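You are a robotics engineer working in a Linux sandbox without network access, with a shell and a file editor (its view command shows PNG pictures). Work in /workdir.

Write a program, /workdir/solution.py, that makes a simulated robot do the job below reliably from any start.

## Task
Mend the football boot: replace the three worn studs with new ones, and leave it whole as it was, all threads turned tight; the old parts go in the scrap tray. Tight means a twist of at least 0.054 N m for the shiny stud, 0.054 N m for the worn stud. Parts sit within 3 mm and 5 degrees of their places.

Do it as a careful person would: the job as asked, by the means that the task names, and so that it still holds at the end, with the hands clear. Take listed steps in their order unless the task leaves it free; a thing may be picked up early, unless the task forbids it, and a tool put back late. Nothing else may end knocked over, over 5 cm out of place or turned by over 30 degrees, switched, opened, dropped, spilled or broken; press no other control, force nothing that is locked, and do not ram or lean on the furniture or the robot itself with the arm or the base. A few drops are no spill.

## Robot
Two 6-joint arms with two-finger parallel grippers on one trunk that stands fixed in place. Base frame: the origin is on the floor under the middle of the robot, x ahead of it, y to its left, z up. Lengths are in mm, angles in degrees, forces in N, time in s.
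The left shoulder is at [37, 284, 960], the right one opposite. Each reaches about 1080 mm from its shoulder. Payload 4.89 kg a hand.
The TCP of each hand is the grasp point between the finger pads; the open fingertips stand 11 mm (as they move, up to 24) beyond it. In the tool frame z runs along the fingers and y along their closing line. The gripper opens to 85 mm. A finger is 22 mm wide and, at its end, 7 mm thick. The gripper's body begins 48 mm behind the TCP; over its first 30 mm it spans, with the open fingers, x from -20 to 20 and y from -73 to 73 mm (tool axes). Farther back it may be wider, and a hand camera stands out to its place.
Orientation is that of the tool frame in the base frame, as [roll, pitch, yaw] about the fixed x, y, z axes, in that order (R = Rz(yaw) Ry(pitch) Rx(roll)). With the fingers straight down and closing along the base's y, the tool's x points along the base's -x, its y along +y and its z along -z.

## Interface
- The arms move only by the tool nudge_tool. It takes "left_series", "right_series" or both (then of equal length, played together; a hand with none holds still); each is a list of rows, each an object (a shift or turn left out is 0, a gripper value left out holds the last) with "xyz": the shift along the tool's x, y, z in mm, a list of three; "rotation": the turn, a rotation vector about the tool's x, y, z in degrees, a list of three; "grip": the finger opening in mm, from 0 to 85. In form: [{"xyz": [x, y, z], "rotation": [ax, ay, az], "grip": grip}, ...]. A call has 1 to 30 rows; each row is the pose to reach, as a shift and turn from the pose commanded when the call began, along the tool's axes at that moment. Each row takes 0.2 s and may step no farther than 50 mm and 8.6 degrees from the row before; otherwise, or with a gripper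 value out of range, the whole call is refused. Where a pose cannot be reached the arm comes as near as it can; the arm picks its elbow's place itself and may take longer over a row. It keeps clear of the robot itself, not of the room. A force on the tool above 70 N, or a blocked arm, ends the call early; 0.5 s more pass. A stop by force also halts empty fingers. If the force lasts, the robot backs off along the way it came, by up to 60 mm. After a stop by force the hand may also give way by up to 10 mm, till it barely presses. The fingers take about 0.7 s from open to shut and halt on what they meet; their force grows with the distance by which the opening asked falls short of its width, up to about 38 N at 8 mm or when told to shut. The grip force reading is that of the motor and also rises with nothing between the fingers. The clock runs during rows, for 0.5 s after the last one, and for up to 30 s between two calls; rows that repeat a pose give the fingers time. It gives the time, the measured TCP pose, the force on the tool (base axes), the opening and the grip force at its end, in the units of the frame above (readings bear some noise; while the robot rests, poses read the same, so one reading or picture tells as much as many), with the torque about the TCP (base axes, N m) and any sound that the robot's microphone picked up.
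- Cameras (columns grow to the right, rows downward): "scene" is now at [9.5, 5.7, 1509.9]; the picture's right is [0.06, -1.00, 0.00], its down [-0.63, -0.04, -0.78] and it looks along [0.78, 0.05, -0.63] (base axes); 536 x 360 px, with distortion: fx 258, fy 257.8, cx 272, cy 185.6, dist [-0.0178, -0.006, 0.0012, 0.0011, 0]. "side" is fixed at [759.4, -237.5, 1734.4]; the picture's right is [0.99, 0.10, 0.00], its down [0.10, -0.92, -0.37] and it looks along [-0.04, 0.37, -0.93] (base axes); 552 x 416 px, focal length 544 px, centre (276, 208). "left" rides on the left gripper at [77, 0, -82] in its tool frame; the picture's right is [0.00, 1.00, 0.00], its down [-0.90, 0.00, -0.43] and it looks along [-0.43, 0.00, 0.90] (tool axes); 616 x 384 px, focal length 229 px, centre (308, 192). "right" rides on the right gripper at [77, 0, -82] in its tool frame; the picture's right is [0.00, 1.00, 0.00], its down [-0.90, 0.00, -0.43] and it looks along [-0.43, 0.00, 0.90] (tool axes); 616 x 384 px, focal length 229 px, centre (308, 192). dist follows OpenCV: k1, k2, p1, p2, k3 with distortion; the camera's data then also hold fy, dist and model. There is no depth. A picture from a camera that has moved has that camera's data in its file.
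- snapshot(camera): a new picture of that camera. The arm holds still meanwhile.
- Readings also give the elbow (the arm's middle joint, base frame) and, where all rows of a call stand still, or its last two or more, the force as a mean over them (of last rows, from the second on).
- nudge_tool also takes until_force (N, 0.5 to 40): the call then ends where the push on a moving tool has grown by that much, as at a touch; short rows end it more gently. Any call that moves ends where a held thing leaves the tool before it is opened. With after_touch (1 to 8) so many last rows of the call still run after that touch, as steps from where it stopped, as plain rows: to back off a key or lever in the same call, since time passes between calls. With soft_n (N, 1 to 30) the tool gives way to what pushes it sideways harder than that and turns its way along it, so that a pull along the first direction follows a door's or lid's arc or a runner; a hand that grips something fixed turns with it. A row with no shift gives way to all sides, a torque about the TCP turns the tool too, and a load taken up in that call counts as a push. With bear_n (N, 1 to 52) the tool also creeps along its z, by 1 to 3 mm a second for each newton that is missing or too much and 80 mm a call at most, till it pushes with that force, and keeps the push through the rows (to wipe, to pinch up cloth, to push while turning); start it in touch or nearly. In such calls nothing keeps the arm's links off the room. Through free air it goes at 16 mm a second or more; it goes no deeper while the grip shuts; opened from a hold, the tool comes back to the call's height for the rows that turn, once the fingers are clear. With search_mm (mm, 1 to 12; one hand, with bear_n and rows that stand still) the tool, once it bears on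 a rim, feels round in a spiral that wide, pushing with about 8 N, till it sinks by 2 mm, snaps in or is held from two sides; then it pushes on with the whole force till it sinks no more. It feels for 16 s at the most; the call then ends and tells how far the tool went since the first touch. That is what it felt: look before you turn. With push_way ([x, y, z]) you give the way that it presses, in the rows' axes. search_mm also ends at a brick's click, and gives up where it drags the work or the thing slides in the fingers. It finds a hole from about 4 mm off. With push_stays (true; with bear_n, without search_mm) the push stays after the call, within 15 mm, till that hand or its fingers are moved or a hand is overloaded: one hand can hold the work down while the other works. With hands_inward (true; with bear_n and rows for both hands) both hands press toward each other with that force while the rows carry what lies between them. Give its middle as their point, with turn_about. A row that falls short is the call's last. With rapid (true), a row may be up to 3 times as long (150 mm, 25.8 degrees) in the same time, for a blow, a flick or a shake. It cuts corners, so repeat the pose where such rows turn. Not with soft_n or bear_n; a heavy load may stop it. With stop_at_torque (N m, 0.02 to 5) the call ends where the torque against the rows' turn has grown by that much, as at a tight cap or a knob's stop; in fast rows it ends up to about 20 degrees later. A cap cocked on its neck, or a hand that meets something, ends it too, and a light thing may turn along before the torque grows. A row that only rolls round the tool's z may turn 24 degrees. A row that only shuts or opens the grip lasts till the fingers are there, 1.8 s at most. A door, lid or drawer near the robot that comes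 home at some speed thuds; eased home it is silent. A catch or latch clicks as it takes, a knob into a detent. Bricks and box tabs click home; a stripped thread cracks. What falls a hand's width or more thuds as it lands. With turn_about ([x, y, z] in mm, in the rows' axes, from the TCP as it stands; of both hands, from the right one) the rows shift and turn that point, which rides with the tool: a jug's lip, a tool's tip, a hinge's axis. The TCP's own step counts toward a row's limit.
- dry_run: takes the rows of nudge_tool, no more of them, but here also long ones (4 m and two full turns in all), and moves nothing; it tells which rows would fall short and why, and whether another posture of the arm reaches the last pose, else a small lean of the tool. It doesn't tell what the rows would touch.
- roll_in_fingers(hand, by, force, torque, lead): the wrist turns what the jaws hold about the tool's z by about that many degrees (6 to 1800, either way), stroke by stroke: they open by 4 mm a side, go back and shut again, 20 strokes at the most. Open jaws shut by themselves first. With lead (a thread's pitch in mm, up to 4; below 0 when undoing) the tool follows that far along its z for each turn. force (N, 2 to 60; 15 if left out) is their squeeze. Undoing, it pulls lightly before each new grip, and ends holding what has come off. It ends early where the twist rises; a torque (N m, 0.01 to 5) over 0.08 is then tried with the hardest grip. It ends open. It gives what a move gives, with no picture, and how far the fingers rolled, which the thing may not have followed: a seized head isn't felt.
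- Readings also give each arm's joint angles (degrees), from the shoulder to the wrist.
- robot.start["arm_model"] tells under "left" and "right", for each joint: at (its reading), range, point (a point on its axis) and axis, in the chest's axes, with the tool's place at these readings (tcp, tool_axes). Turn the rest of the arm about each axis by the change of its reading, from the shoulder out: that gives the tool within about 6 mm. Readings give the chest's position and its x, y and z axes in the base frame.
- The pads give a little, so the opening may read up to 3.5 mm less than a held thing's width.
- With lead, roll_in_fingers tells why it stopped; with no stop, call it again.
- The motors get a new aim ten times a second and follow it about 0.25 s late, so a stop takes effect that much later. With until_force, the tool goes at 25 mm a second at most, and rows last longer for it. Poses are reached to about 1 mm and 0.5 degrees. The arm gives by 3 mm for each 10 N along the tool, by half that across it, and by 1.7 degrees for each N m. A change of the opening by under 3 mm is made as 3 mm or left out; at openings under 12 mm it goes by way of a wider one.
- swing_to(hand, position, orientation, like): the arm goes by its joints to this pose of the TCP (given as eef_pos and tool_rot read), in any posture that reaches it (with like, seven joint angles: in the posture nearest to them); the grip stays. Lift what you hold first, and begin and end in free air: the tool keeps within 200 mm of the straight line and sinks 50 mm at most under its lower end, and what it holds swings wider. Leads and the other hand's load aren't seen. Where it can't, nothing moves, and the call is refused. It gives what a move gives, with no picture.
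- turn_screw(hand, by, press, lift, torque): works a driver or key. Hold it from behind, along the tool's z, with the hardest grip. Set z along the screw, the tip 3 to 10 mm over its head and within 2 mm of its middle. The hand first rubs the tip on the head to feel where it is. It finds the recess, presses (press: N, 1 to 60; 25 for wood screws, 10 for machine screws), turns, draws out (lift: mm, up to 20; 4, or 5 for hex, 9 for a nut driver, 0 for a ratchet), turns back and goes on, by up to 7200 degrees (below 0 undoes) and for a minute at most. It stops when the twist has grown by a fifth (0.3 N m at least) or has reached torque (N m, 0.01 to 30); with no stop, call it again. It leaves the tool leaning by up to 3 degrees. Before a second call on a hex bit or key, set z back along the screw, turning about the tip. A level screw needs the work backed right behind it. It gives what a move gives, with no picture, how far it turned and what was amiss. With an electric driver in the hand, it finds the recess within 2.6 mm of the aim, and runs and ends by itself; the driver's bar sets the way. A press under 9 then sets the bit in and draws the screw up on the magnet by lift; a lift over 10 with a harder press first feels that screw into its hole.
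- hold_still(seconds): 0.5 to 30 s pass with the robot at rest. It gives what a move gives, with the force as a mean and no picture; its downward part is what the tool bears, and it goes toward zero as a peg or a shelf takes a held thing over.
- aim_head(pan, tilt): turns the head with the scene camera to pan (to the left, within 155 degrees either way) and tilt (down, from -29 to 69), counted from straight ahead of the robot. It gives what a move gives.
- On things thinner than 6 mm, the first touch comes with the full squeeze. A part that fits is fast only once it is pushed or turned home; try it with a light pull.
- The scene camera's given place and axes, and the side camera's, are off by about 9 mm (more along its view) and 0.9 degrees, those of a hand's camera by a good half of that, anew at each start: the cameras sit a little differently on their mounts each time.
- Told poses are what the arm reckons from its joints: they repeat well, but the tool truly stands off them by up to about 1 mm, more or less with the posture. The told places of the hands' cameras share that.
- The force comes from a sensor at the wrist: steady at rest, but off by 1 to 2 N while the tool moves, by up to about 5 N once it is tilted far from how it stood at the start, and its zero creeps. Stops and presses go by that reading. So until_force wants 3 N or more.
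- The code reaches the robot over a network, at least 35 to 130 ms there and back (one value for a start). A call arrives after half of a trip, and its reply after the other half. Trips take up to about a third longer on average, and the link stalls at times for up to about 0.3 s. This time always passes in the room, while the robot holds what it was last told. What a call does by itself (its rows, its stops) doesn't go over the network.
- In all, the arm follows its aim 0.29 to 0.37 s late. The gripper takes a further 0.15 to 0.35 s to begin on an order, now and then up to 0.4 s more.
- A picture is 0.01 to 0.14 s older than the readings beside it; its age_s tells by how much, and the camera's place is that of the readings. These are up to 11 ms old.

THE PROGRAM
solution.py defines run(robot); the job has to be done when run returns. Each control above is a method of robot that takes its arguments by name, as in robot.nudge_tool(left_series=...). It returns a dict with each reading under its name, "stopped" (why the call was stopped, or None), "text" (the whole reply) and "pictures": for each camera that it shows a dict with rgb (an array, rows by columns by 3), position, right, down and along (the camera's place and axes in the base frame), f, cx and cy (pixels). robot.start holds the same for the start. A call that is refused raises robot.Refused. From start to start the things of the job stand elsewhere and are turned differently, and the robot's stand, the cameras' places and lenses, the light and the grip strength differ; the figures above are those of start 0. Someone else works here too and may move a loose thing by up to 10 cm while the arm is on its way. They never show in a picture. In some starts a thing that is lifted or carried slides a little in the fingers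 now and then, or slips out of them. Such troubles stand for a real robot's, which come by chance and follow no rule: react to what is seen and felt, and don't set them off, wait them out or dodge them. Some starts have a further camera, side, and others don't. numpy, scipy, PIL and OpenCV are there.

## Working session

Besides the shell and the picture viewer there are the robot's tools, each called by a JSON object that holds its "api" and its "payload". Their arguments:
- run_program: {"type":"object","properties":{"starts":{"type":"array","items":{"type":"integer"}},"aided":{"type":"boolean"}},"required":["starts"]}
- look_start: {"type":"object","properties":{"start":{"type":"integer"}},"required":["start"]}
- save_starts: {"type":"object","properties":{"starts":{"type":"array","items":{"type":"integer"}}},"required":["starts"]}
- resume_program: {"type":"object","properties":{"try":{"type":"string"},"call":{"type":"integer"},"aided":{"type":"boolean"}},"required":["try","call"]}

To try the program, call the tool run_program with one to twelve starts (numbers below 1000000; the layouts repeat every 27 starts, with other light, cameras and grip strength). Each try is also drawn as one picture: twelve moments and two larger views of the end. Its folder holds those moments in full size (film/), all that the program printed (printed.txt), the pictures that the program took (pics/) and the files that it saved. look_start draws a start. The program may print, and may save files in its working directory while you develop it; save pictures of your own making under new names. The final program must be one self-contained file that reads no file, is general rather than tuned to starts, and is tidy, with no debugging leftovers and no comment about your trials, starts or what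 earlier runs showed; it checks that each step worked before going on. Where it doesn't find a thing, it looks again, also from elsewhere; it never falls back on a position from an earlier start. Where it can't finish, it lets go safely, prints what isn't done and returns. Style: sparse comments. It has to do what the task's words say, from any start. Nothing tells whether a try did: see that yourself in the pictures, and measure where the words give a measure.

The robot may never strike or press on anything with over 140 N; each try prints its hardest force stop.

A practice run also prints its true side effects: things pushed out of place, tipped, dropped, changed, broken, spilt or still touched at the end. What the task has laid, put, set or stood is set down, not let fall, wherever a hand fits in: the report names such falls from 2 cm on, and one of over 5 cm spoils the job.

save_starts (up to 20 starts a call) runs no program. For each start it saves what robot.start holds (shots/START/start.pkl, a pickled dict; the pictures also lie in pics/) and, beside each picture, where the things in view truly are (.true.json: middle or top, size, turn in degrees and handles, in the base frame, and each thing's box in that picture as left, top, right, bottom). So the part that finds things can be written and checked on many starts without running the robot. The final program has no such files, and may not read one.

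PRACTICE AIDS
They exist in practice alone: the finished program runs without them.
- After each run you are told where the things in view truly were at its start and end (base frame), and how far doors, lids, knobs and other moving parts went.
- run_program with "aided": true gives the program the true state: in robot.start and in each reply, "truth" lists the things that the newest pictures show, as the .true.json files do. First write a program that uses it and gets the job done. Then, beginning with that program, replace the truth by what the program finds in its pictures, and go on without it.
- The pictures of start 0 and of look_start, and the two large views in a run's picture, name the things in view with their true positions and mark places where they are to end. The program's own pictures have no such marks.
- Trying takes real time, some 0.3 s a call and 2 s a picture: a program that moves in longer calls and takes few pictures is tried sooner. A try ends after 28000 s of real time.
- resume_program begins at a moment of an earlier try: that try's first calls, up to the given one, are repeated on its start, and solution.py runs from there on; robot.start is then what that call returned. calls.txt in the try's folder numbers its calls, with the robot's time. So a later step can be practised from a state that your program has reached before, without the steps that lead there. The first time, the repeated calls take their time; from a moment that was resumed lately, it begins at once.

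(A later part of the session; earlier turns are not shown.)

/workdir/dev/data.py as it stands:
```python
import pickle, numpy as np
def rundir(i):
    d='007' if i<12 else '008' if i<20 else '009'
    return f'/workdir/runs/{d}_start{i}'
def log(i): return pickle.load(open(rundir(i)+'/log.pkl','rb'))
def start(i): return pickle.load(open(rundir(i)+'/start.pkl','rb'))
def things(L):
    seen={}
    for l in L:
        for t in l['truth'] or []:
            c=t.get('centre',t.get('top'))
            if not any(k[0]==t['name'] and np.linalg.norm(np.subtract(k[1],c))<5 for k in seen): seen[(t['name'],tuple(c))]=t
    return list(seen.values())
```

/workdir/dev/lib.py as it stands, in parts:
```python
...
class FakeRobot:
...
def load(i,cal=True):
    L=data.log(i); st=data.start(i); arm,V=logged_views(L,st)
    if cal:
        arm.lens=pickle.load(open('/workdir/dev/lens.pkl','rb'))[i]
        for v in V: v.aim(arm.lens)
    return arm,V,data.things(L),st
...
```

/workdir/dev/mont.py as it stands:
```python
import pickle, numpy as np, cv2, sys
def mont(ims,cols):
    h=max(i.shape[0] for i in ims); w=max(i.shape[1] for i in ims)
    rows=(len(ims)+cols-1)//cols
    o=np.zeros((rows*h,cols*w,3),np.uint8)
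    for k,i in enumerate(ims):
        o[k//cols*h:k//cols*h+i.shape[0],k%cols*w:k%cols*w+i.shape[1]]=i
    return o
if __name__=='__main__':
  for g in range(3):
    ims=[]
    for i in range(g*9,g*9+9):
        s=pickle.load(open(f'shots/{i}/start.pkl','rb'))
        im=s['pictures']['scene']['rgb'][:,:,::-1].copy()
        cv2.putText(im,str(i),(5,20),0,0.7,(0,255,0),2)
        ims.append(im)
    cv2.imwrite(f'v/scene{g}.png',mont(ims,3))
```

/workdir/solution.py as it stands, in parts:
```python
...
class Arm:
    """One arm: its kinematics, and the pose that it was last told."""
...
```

View /workdir/v/m2.png

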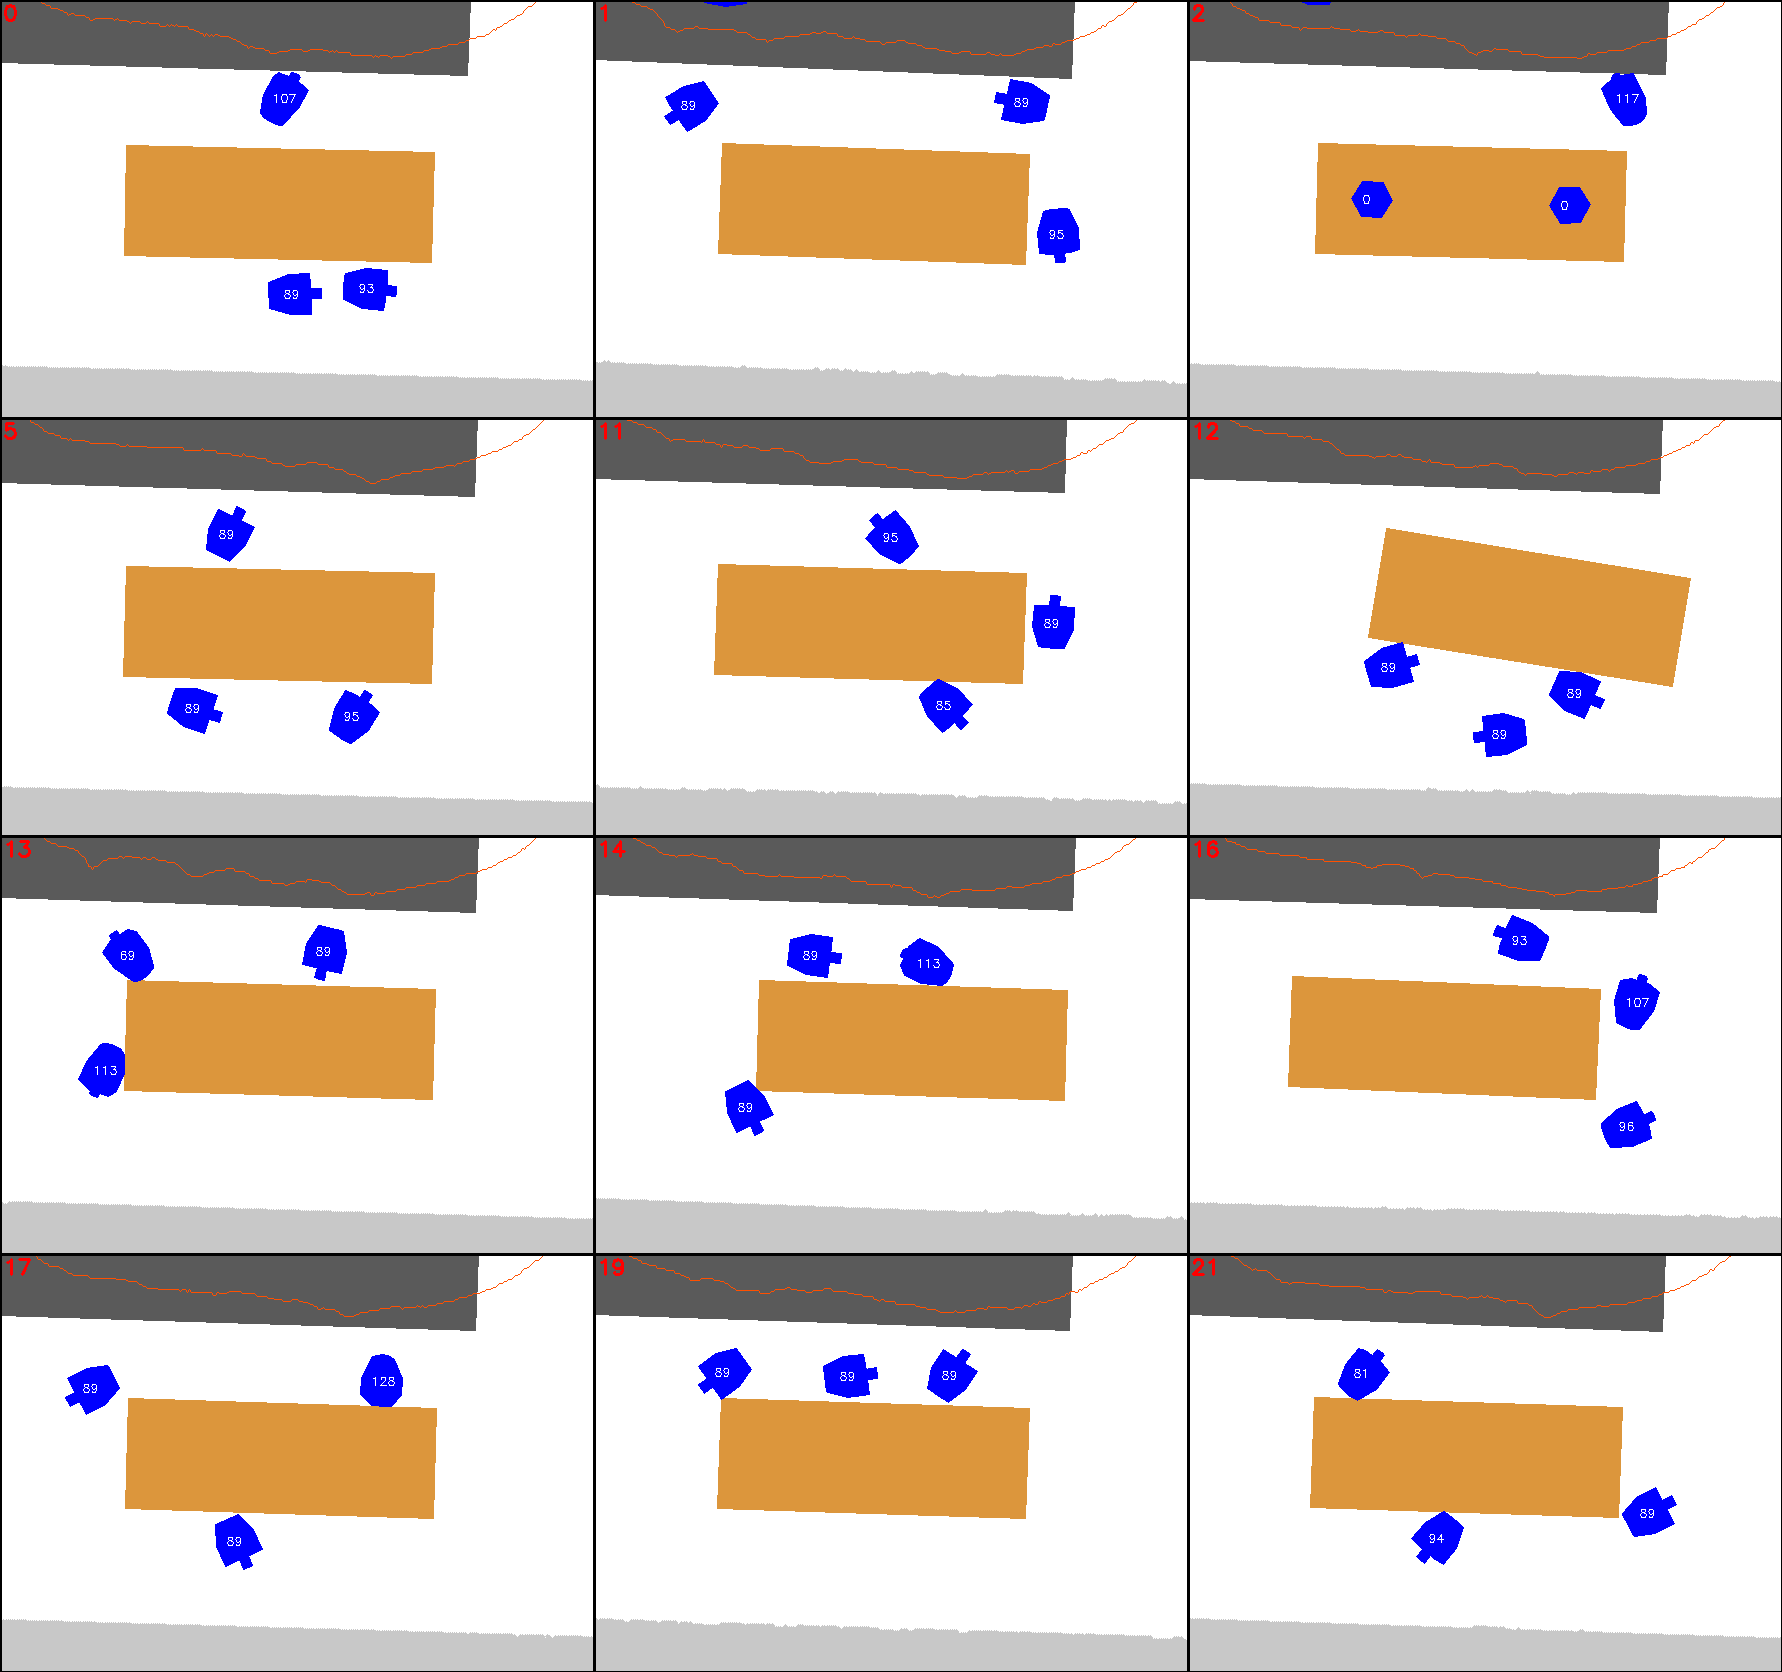

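View /workdir/v/m.png

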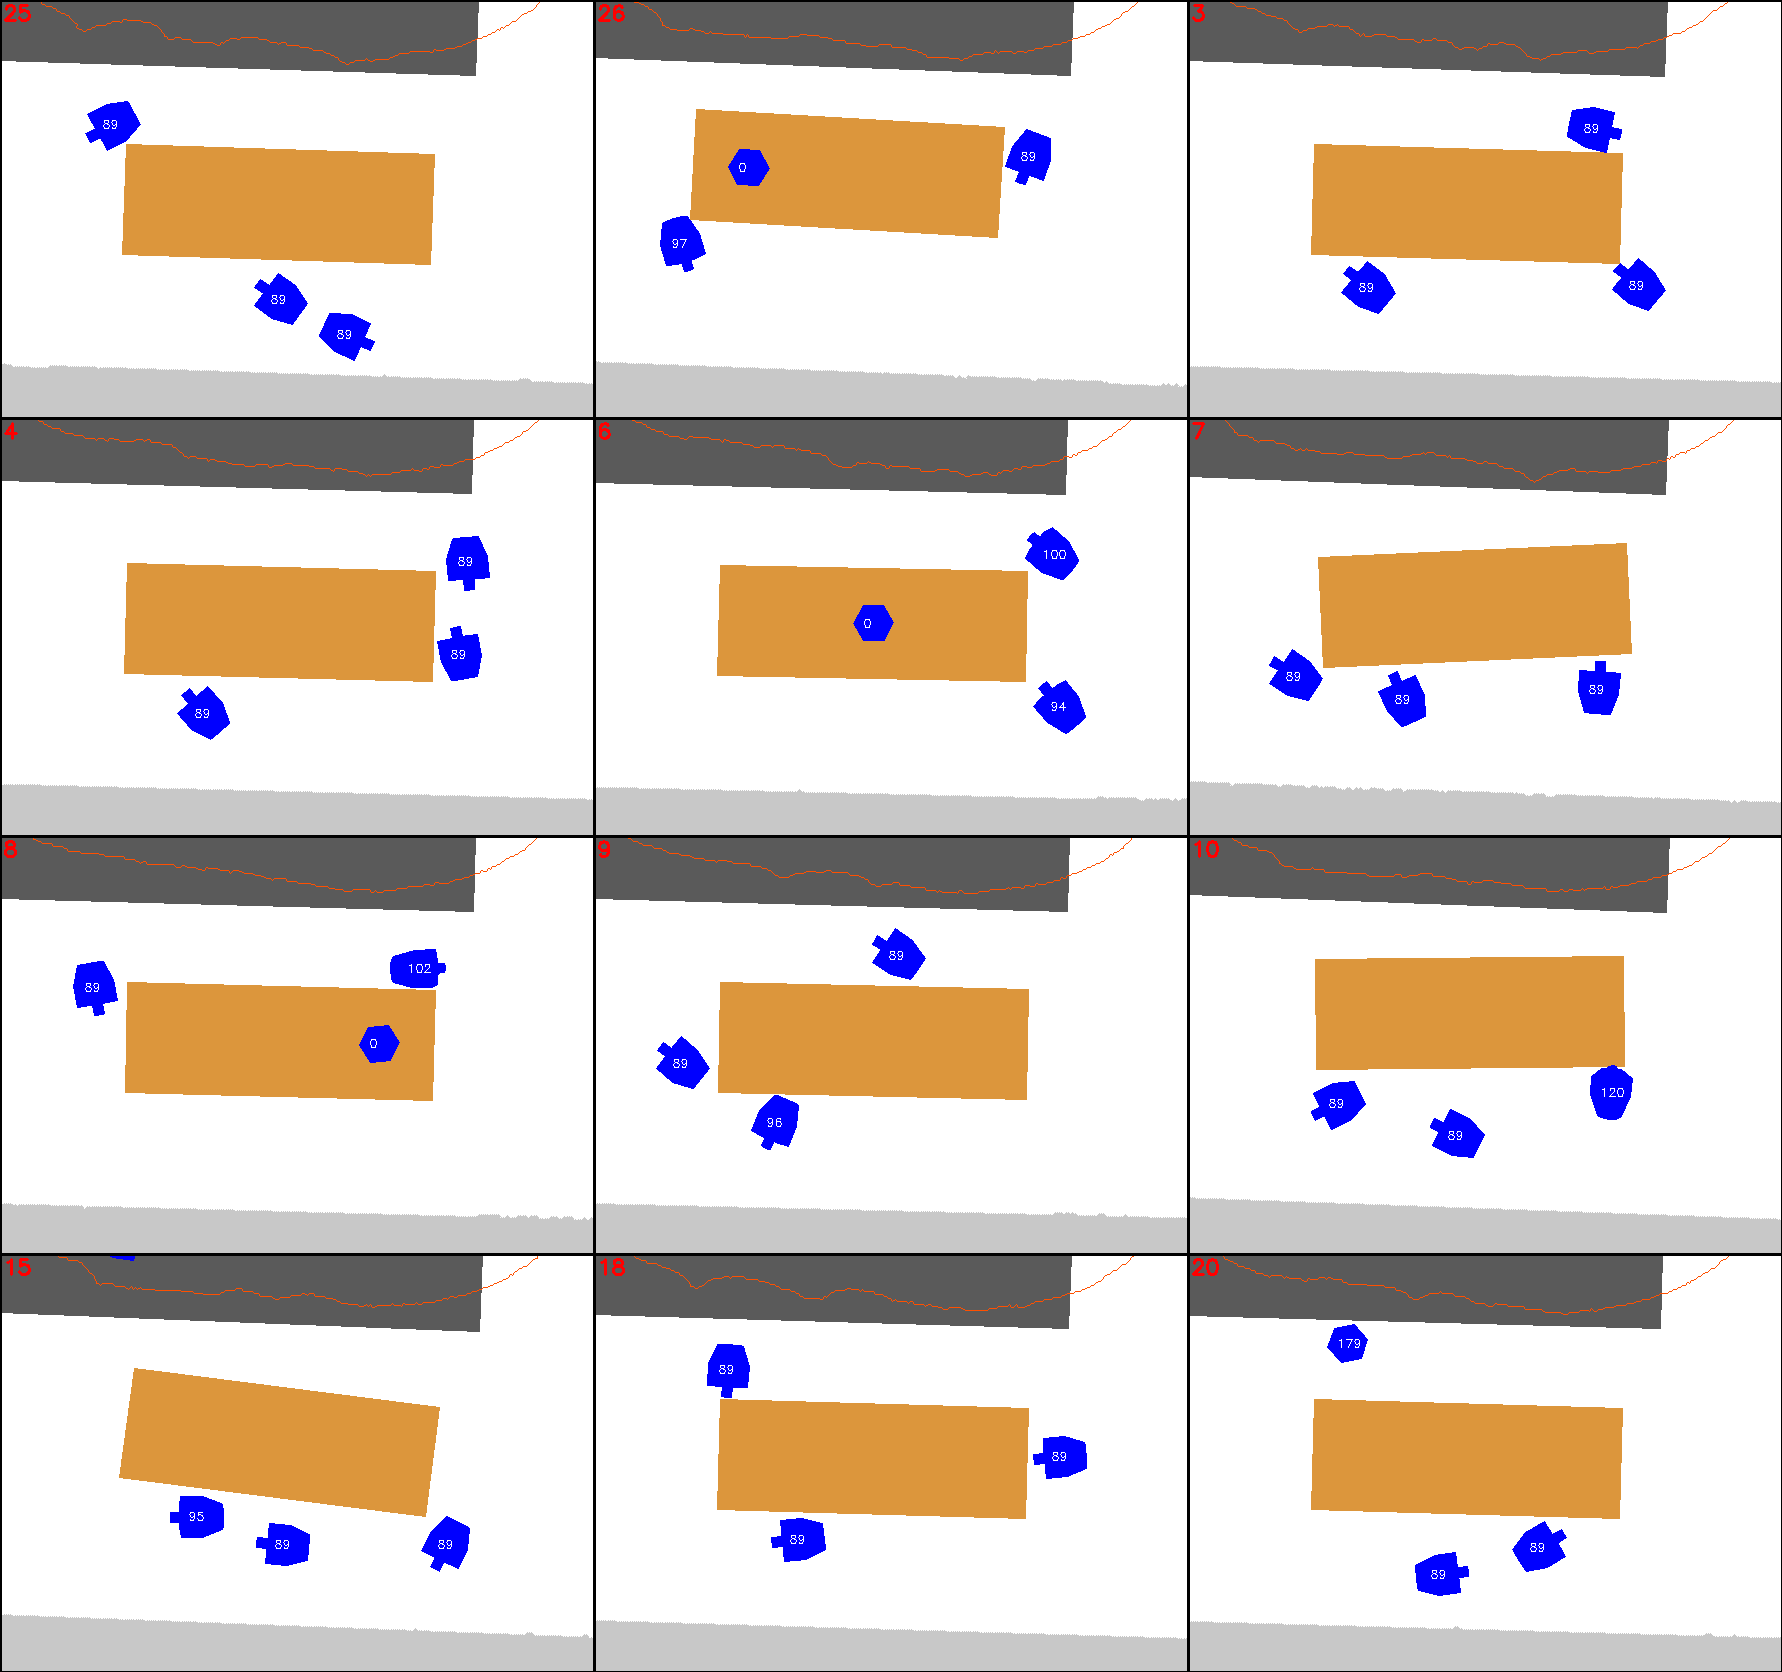

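```bash
cd /workdir; head -c 5000 runs/010_start0/printed.txt; echo; echo ......; head -c 2500 runs/013_start0/printed.txt
```

```text
in  t=203.5 [715.9  -5.9 934.9] [179.9, 0.2, -10.7] F[-0.4 -0.2  0.3] T[ 0.05 -0.06 -0.01] w16.0 g37.9 
(array([  22.31355617,    0.        ,    0.        , -146.98644383]), np.float64(117.72052561256942), (array([ 716.4    ,   -5.6    , 1176.71216]), array([ 674.78072417, -167.50802796, 1176.71216   ])))
open     [('w', [716.0, -6.0, 911.0], 139.0, 0)]
grip  t=207.8 [716.2  -5.7 931.8] [180.0, 0.2, -10.7] F[-0.2 -0.4 -0.1] T[ 0.08 -0.07  0.01] w16.0 g21.7 
turn 300  t=211.6 [716.1  -5.9 931.4] [-179.9, 0.0, 49.5] F[-0.5 -0.4 -0.1] T[-0.03 -0.01  0.01] w16.0 g22.5 
t     [('w', [716.0, -6.0, 910.0], -160.0, 0)]
back  t=215.7 [716.   -5.9 931.4] [179.9, 0.2, -10.5] F[ 0.   0.  -0.1] T[ 0.01 -0.01 -0.01] w26.0 g0.0 
grip  t=217.9 [716.1  -5.6 931.5] [179.9, 0.2, -10.6] F[ 0.1  0.  -0.1] T[ 0.03 -0.01  0.  ] w16.0 g22.0 
turn 600  t=221.7 [716.   -5.9 930.6] [-180.0, 0.0, 49.2] F[-0.9  0.3  0. ] T[-0.02 -0.11  0.02] w16.0 g22.5 
t     [('w', [716.0, -6.0, 909.0], -100.0, 0)]
back  t=225.7 [716.   -5.7 931. ] [180.0, -0.1, -10.4] F[-0.1 -0.2  0. ] T[ 0.05 -0.01 -0.01] w26.0 g0.0 
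grip  t=228.1 [715.9  -5.7 931.1] [-179.9, -0.1, -10.5] F[0.  0.  2.6] T[-0.01  0.01 -0.01] w16.0 g22.5 
turn 900  t=231.8 [716.1  -5.9 930.4] [-179.8, 0.0, 49.1] F[ 0.1 -0.5  3.1] T[ 0.04 -0.07  0.  ] w16.0 g22.5 
t     [('w', [716.0, -6.0, 909.0], -41.0, 0)]
back  t=235.7 [716.   -5.4 930.1] [179.9, -0.1, -10.4] F[-0.1 -0.1 -0.2] T[ 0.03 -0.04  0.  ] w26.0 g0.1 
grip  t=237.0 [715.9  -5.7 930. ] [179.9, -0.1, -10.5] F[-0.2 -0.2 -0.2] T[-0.01 -0.04 -0.01] w16.0 g24.4 
turn 1200  t=240.8 [716.1  -6.1 929.3] [180.0, 0.2, 49.2] F[-0.4 -1.1 -0.1] T[ 0.04 -0.07 -0.01] w16.0 g24.9 
t     [('w', [716.0, -6.0, 908.0], 20.0, 0)]
back  t=244.8 [716.2  -5.6 929.3] [180.0, 0.1, -10.7] F[-0.1  0.2 -0.3] T[-0.01 -0.02 -0.01] w26.0 g0.0 
grip  t=247.0 [716.2  -5.9 929.3] [179.9, 0.1, -10.7] F[-0.1  0.4  0. ] T[-0.06 -0.02 -0.02] w16.0 g23.0 
turn 1500  t=250.7 [716.1  -5.8 928.7] [-180.0, 0.0, 49.3] F[-0.3 -0.2  0.5] T[ 0.02 -0.05  0.  ] w16.0 g21.9 
t     [('w', [716.0, -6.0, 907.0], 80.0, 0)]
back  t=254.8 [716.1  -5.8 928.4] [179.8, 0.1, -10.7] F[-0.2  0.1 -0.3] T[ 0.   -0.04  0.  ] w26.0 g0.0 
grip  t=257.0 [716.1  -5.6 928.5] [179.8, 0.1, -10.8] F[-0.3 -0.1 -0.1] T[ 0.03 -0.05  0.  ] w16.0 g22.5 
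turn 1800  t=260.7 [716.1  -5.9 927.8] [179.9, -0.2, 49.3] F[ 0.  -0.3 -0.1] T[0.04 0.01 0.  ] w16.0 g22.6 
t     [('w', [716.0, -6.0, 907.0], 140.0, 0)]
back  t=265.0 [716.1  -5.8 927.8] [180.0, 0.0, -10.4] F[ 0.  -0.4  0. ] T[ 0.07  0.01 -0.01] w26.0 g0.1 
grip  t=266.9 [716.1  -5.8 927.9] [180.0, 0.0, -10.4] F[0.1 0.  0.1] T[ 0.    0.03 -0.02] w16.0 g22.3 
turn 2100  t=270.7 [716.3  -5.7 927.2] [-179.8, 0.0, 49.5] F[-0.3  0.2  0.2] T[-0.03 -0.05 -0.01] w16.0 g22.4 
t     [('w', [716.0, -6.0, 906.0], -160.0, 0)]
back  t=274.8 [716.4  -5.6 927.1] [-180.0, 0.2, -10.4] F[-0.4 -0.1  0.5] T[ 0.02 -0.08  0.  ] w26.0 g0.1 
grip  t=276.8 [716.4  -5.7 927.2] [179.9, 0.2, -10.5] F[-0.3 -0.1  0.5] T[ 0.01 -0.06 -0.01] w16.0 g22.1 
2103 0.01  t=279.4 [716.4  -5.7 927.2] [179.9, 0.2, -13.6] F[-0.1 -0.5  0.2] T[ 0.07 -0.02  0.  ] w16.0 g22.1 
2106 0.0  t=281.9 [716.4  -5.7 927.2] [179.9, 0.2, -16.4] F[-0.5 -0.1  0.2] T[ 0.03 -0.09 -0.01] w16.0 g22.0 
2109 -0.01  t=284.5 [716.4  -5.7 927.2] [179.9, 0.2, -19.5] F[-0.2 -0.5  0.1] T[ 0.07 -0.04 -0.01] w16.0 g21.8 
2112 -0.02  t=287.1 [716.4  -5.7 927.2] [179.9, 0.2, -22.7] F[-0.9  0.   0.3] T[ 0.   -0.13 -0.02] w16.0 g22.4 
2115 0.0  t=289.6 [716.4  -5.8 927.1] [179.9, 0.2, -25.5] F[-0.5 -0.4  0.3] T[ 0.04 -0.07  0.  ] w16.0 g22.2 
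2118 0.01  t=292.2 [716.4  -5.8 927.1] [179.9, 0.2, -28.6] F[0.  0.2 0. ] T[-0.04  0.    0.01] w16.0 g22.0 
2121 0.0  t=294.7 [716.4  -5.8 927.1] [179.9, 0.2, -31.4] F[ 0.1 -0.4  0.3] T[0.03 0.02 0.  ] w16.0 g22.0 
2124 0.0  t=297.3 [716.4  -5.8 927.1] [179.9, 0.2, -34.5] F[ 0.  -0.3 -0.1] T[ 0.04  0.01 -0.01] w16.0 g22.2 
2127 -0.01  t=299.9 [716.4  -5.8 927.1] [179.9, 0.2, -37.7] F[0.  0.  0.2] T[ 0.   -0.01 -0.01] w16.0 g21.7 
2130 0.01  t=302.4 [716.4  -5.8 927.1] [179.9, 0.2, -40.4] F[ 0.1 -0.4  0.1] T[0.04 0.01 0.  ] w16.0 g22.1 
s     [('w', [716.0, -6.0, 906.0], 170.0, 0)]
2133 0.03  t=305.1 [716.4  -5.8 927.1] [-180.0, 0.2, -43.7] F[ 0.  -0.1  0.2] T[ 0.02 -0.01  0.01] w16.0 g22.4 
2136 0.01  t=307.7 [716.4  -5.8 927.1] [180.0, 0.2, -46.5] F[ 0.1  0.1 -0.2] T[-0.02 -0.01  0.01] w16.0 g22.5 
2139 0.03  t=310.2 [716.4  -5.9 927.1] [180.0, 0.2, -49.7] F[-0.5 -0.2  0.1] T[ 0.02 -0.05  0.03] w16.0 g22.4 
2142 0.03  t=312.8 [716.4  -5.9 927.1] [-180.0, 0.2, -52.6] F[-0.1 -0.3  0. ] T[ 0.03 -0.01  0.01] w16.0 g21.9 
2145 0.06  t=315.4 [716.3  -5.9 927.1] [-179.9, 0.2, -55.5] F[ 0.  -0.5 -0.1] T[ 0.07 -0.01  0.03] w16.0 g22.3 
2148 0.08  t=317.9 [716.3  -5.9 927.1] [-179.9, 0.2, -58.3] F[-0.7  0.   0.2] T[-0.03 -0.08  0.03] w16.0 g22.0 
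2151 0.07  t=320.5 [716.3  -5.9 927.1] [-179.9, 0.1, -61.5] F[-0.1  0.1  0.2] T[-0.06 -0.06  0.02] w16.0 g22.9 
2154 0.08  t=323.0 [716.3  -5.9 927.1] [-17
......
--- 0 0 h -0.3 True [716.2  -5.7 934.3] [180.0, 0.1, -10.7] F[ 0.1 -0.1  0.6] T[ 0.02 -0.02  0.  ] w16.0  [([716.0, -6.0, 911.0], 139.0, 0)]
   turned [716.3  -5.6 934.2] [-180.0, 0.2, -50.5] F[0.1 0.1 0.2] T[ 0.   -0.03  0.02] w16.0  [([716.0, -6.0, 911.0], 100.0, 0)]
   pulled [716.3  -5.6 934.3] [-180.0, 0.2, -50.5] F[-0.6  0.2 -5.8] T[-0.03 -0.06  0.  ] w16.0  [([716.0, -6.0, 911.0], 100.0, 0)]
   lifted False [716.1  -5.9 943. ] [-179.9, 0.0, 9.3] F[-0.1 -0.2 -0.1] T[ 0.03 -0.03  0.  ] w16.0  [([716.0, -6.0, 919.0], 159.0, 0)]
--- 3 0 h 0.6 True [718.8  -5.4 935.2] [-179.9, 0.0, -10.6] F[-0.2  0.1  0.4] T[-0.03 -0.03 -0.01] w16.0  [([719.0, -5.0, 911.0], 139.0, 0)]
   turned [719.   -6.2 935.1] [180.0, -0.2, -50.9] F[ 0.1 -0.2  2.9] T[ 0.05 -0.01  0.  ] w16.0  [([719.0, -6.0, 911.0], 99.0, 0)]
   pulled [719.1  -6.2 937.2] [180.0, -0.2, -50.8] F[-0.4  0.1 -0.4] T[-0.01 -0.05  0.  ] w16.0  [([719.0, -6.0, 913.0], 99.0, 0)]
   lifted False [719.8  -6.5 942.6] [179.8, -0.2, 9.2] F[ 0.1 -0.1 -0.2] T[ 0.04  0.01 -0.02] w16.0  [([720.0, -6.0, 919.0], 159.0, 0)]
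--- 4 0 h 0.6 True [720.6  -6.4 935.2] [179.9, -0.2, -10.5] F[-0.5 -0.4  0.6] T[ 0.07 -0.08  0.  ] w16.0  [([721.0, -6.0, 911.0], 140.0, 0)]
   turned [720.   -4.9 935.1] [179.9, 0.0, -51.0] F[-0.2 -0.3  3. ] T[ 0.05 -0.07  0.  ] w16.0  [([720.0, -5.0, 911.0], 99.0, 0)]
   pulled [720.   -5.8 937.1] [179.9, 0.0, -50.9] F[-0.4 -0.2 -0.2] T[ 0.03 -0.06 -0.04] w16.0  [([720.0, -6.0, 913.0], 99.0, 0)]
   lifted False [719.5  -5.3 942.8] [-179.9, 0.0, 8.9] F[-0.2 -0.1  0.2] T[ 0.02 -0.05 -0.03] w16.0  [([720.0, -5.0, 919.0], 159.0, 0)]
--- 5 0 h 0.7 True [720.6  -5.  935.3] [-179.9, 0.0, -10.8] F[-0.4 -0.4  0.5] T[ 0.07 -0.06  0.  ] w16.0  [([721.0, -5.0, 911.0], 139.0, 0)]
   turned [721.9  -6.1 935.2] [179.9, -0.1, -51.0] F[-0.4  0.3  3. ] T[-0.04 -0.04  0.  ] w16.0  [([722.0, -6.0, 911.0], 99.0, 0)]
   pulled [721.7  -6.3 937.1] [179.9, 0.0, -50.9] F[ 0.2 -0.2  0.2] T[ 0.02  0.02 -0.01] w16.0  [([722.0, -6.0, 913.0], 99.0, 0)]
   lifted False [721.9  -6.4 943. ] [179.8, -0.1, 8.9] F[ 0.  -0.3  0. ] T[ 0.05  0.   -0.02] w16.0  [([722.0, -6.0, 919.0], 159.0, 0)]
--- 6.5 0 h 0.4 True [722.6  -6.1 935. ] [179.8, 0.1, -10.7] F[-0.2 -0.4  0.6] T[ 0.06 -0.05 -0.01] w16.0  [([723.0, -6.0, 911.0], 139.0, 0)]
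   turned [722.4  -5.9 935. ] [-179.7, 0.2, -51.0] F[ 0.2 -0.3  3.2] T[0.05 0.03 0.  ] w16.0  [([723.0, -6.0, 911.0], 99.0, 0)]
   pulled [723.1  -5.8 937. ] [-179.7, 0.2, -50.9] F[-0.2 -0.4 -0.1] T[ 0.05 -
```

```bash
cd /workdir/dev; python - <<'E'
from lib import *
import json
for i in range(0,30):
    z=set()
    for f in glob.glob('/workdir/shots/%d/**/*.true.json'%i,recursive=True):
        d=json.load(open(f))
        d=d if isinstance(d,list) else d.get('things',d)
        for t in d:
            if 'stud' in t['name'] and 'rack' not in t['name'] and t.get('centre',[0,0,0])[2]>880: z.add((t['name'][0],t['centre'][2]))
    print(i,sorted(z),end='; ')
st=data.start(0); a=Arm(FakeRobot(st),'right'); print(); print(a.base,a.upper,a.fore,a.offset,a.hand,a.link); print(st['arm_model']['right']['range'])
E
```

```text
0 [('s', 909.0), ('w', 906.0)]; 1 [('s', 909.0), ('w', 906.0)]; 2 [('s', 909.0), ('w', 906.0)]; 3 [('s', 909.0), ('w', 906.0)]; 4 [('s', 909.0), ('w', 906.0)]; 5 [('s', 909.0), ('w', 906.0)]; 6 [('s', 909.0), ('w', 906.0)]; 7 [('s', 909.0), ('w', 906.0)]; 8 [('s', 909.0), ('w', 906.0)]; 9 [('s', 909.0), ('w', 906.0)]; 10 [('s', 909.0), ('w', 906.0)]; 11 [('s', 909.0), ('w', 906.0)]; 12 [('s', 909.0), ('w', 906.0)]; 13 [('s', 909.0), ('w', 906.0)]; 14 [('s', 909.0), ('w', 906.0)]; 15 [('s', 909.0), ('w', 906.0)]; 16 [('s', 909.0), ('w', 906.0)]; 17 [('s', 909.0), ('w', 906.0)]; 18 [('s', 909.0), ('w', 906.0)]; 19 [('s', 909.0), ('w', 906.0)]; 20 [('s', 909.0), ('w', 906.0)]; 21 [('s', 909.0), ('w', 906.0)]; 22 [('s', 909.0), ('w', 906.0)]; 23 [('s', 909.0), ('w', 906.0)]; 24 [('s', 909.0), ('w', 906.0)]; 25 [('s', 909.0), ('w', 906.0)]; 26 [('s', 909.0), ('w', 906.0)]; 27 [('s', 909.0), ('w', 906.0)]; 28 [('s', 909.0), ('w', 906.0)]; 29 [('s', 909.0), ('w',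 906.0)]; 
[  59.8 -419.9  959.9] 425.0035015308943 391.93838486661076 133.98254 242.11216 99.97525999999998
[[-170.0, 170.0], [-95.0, 112.0], [0.0, 0.0], [2.0, 164.0], [-66.0, 273.0], [-170.0, 170.0], [-175.0, 175.0]]
```

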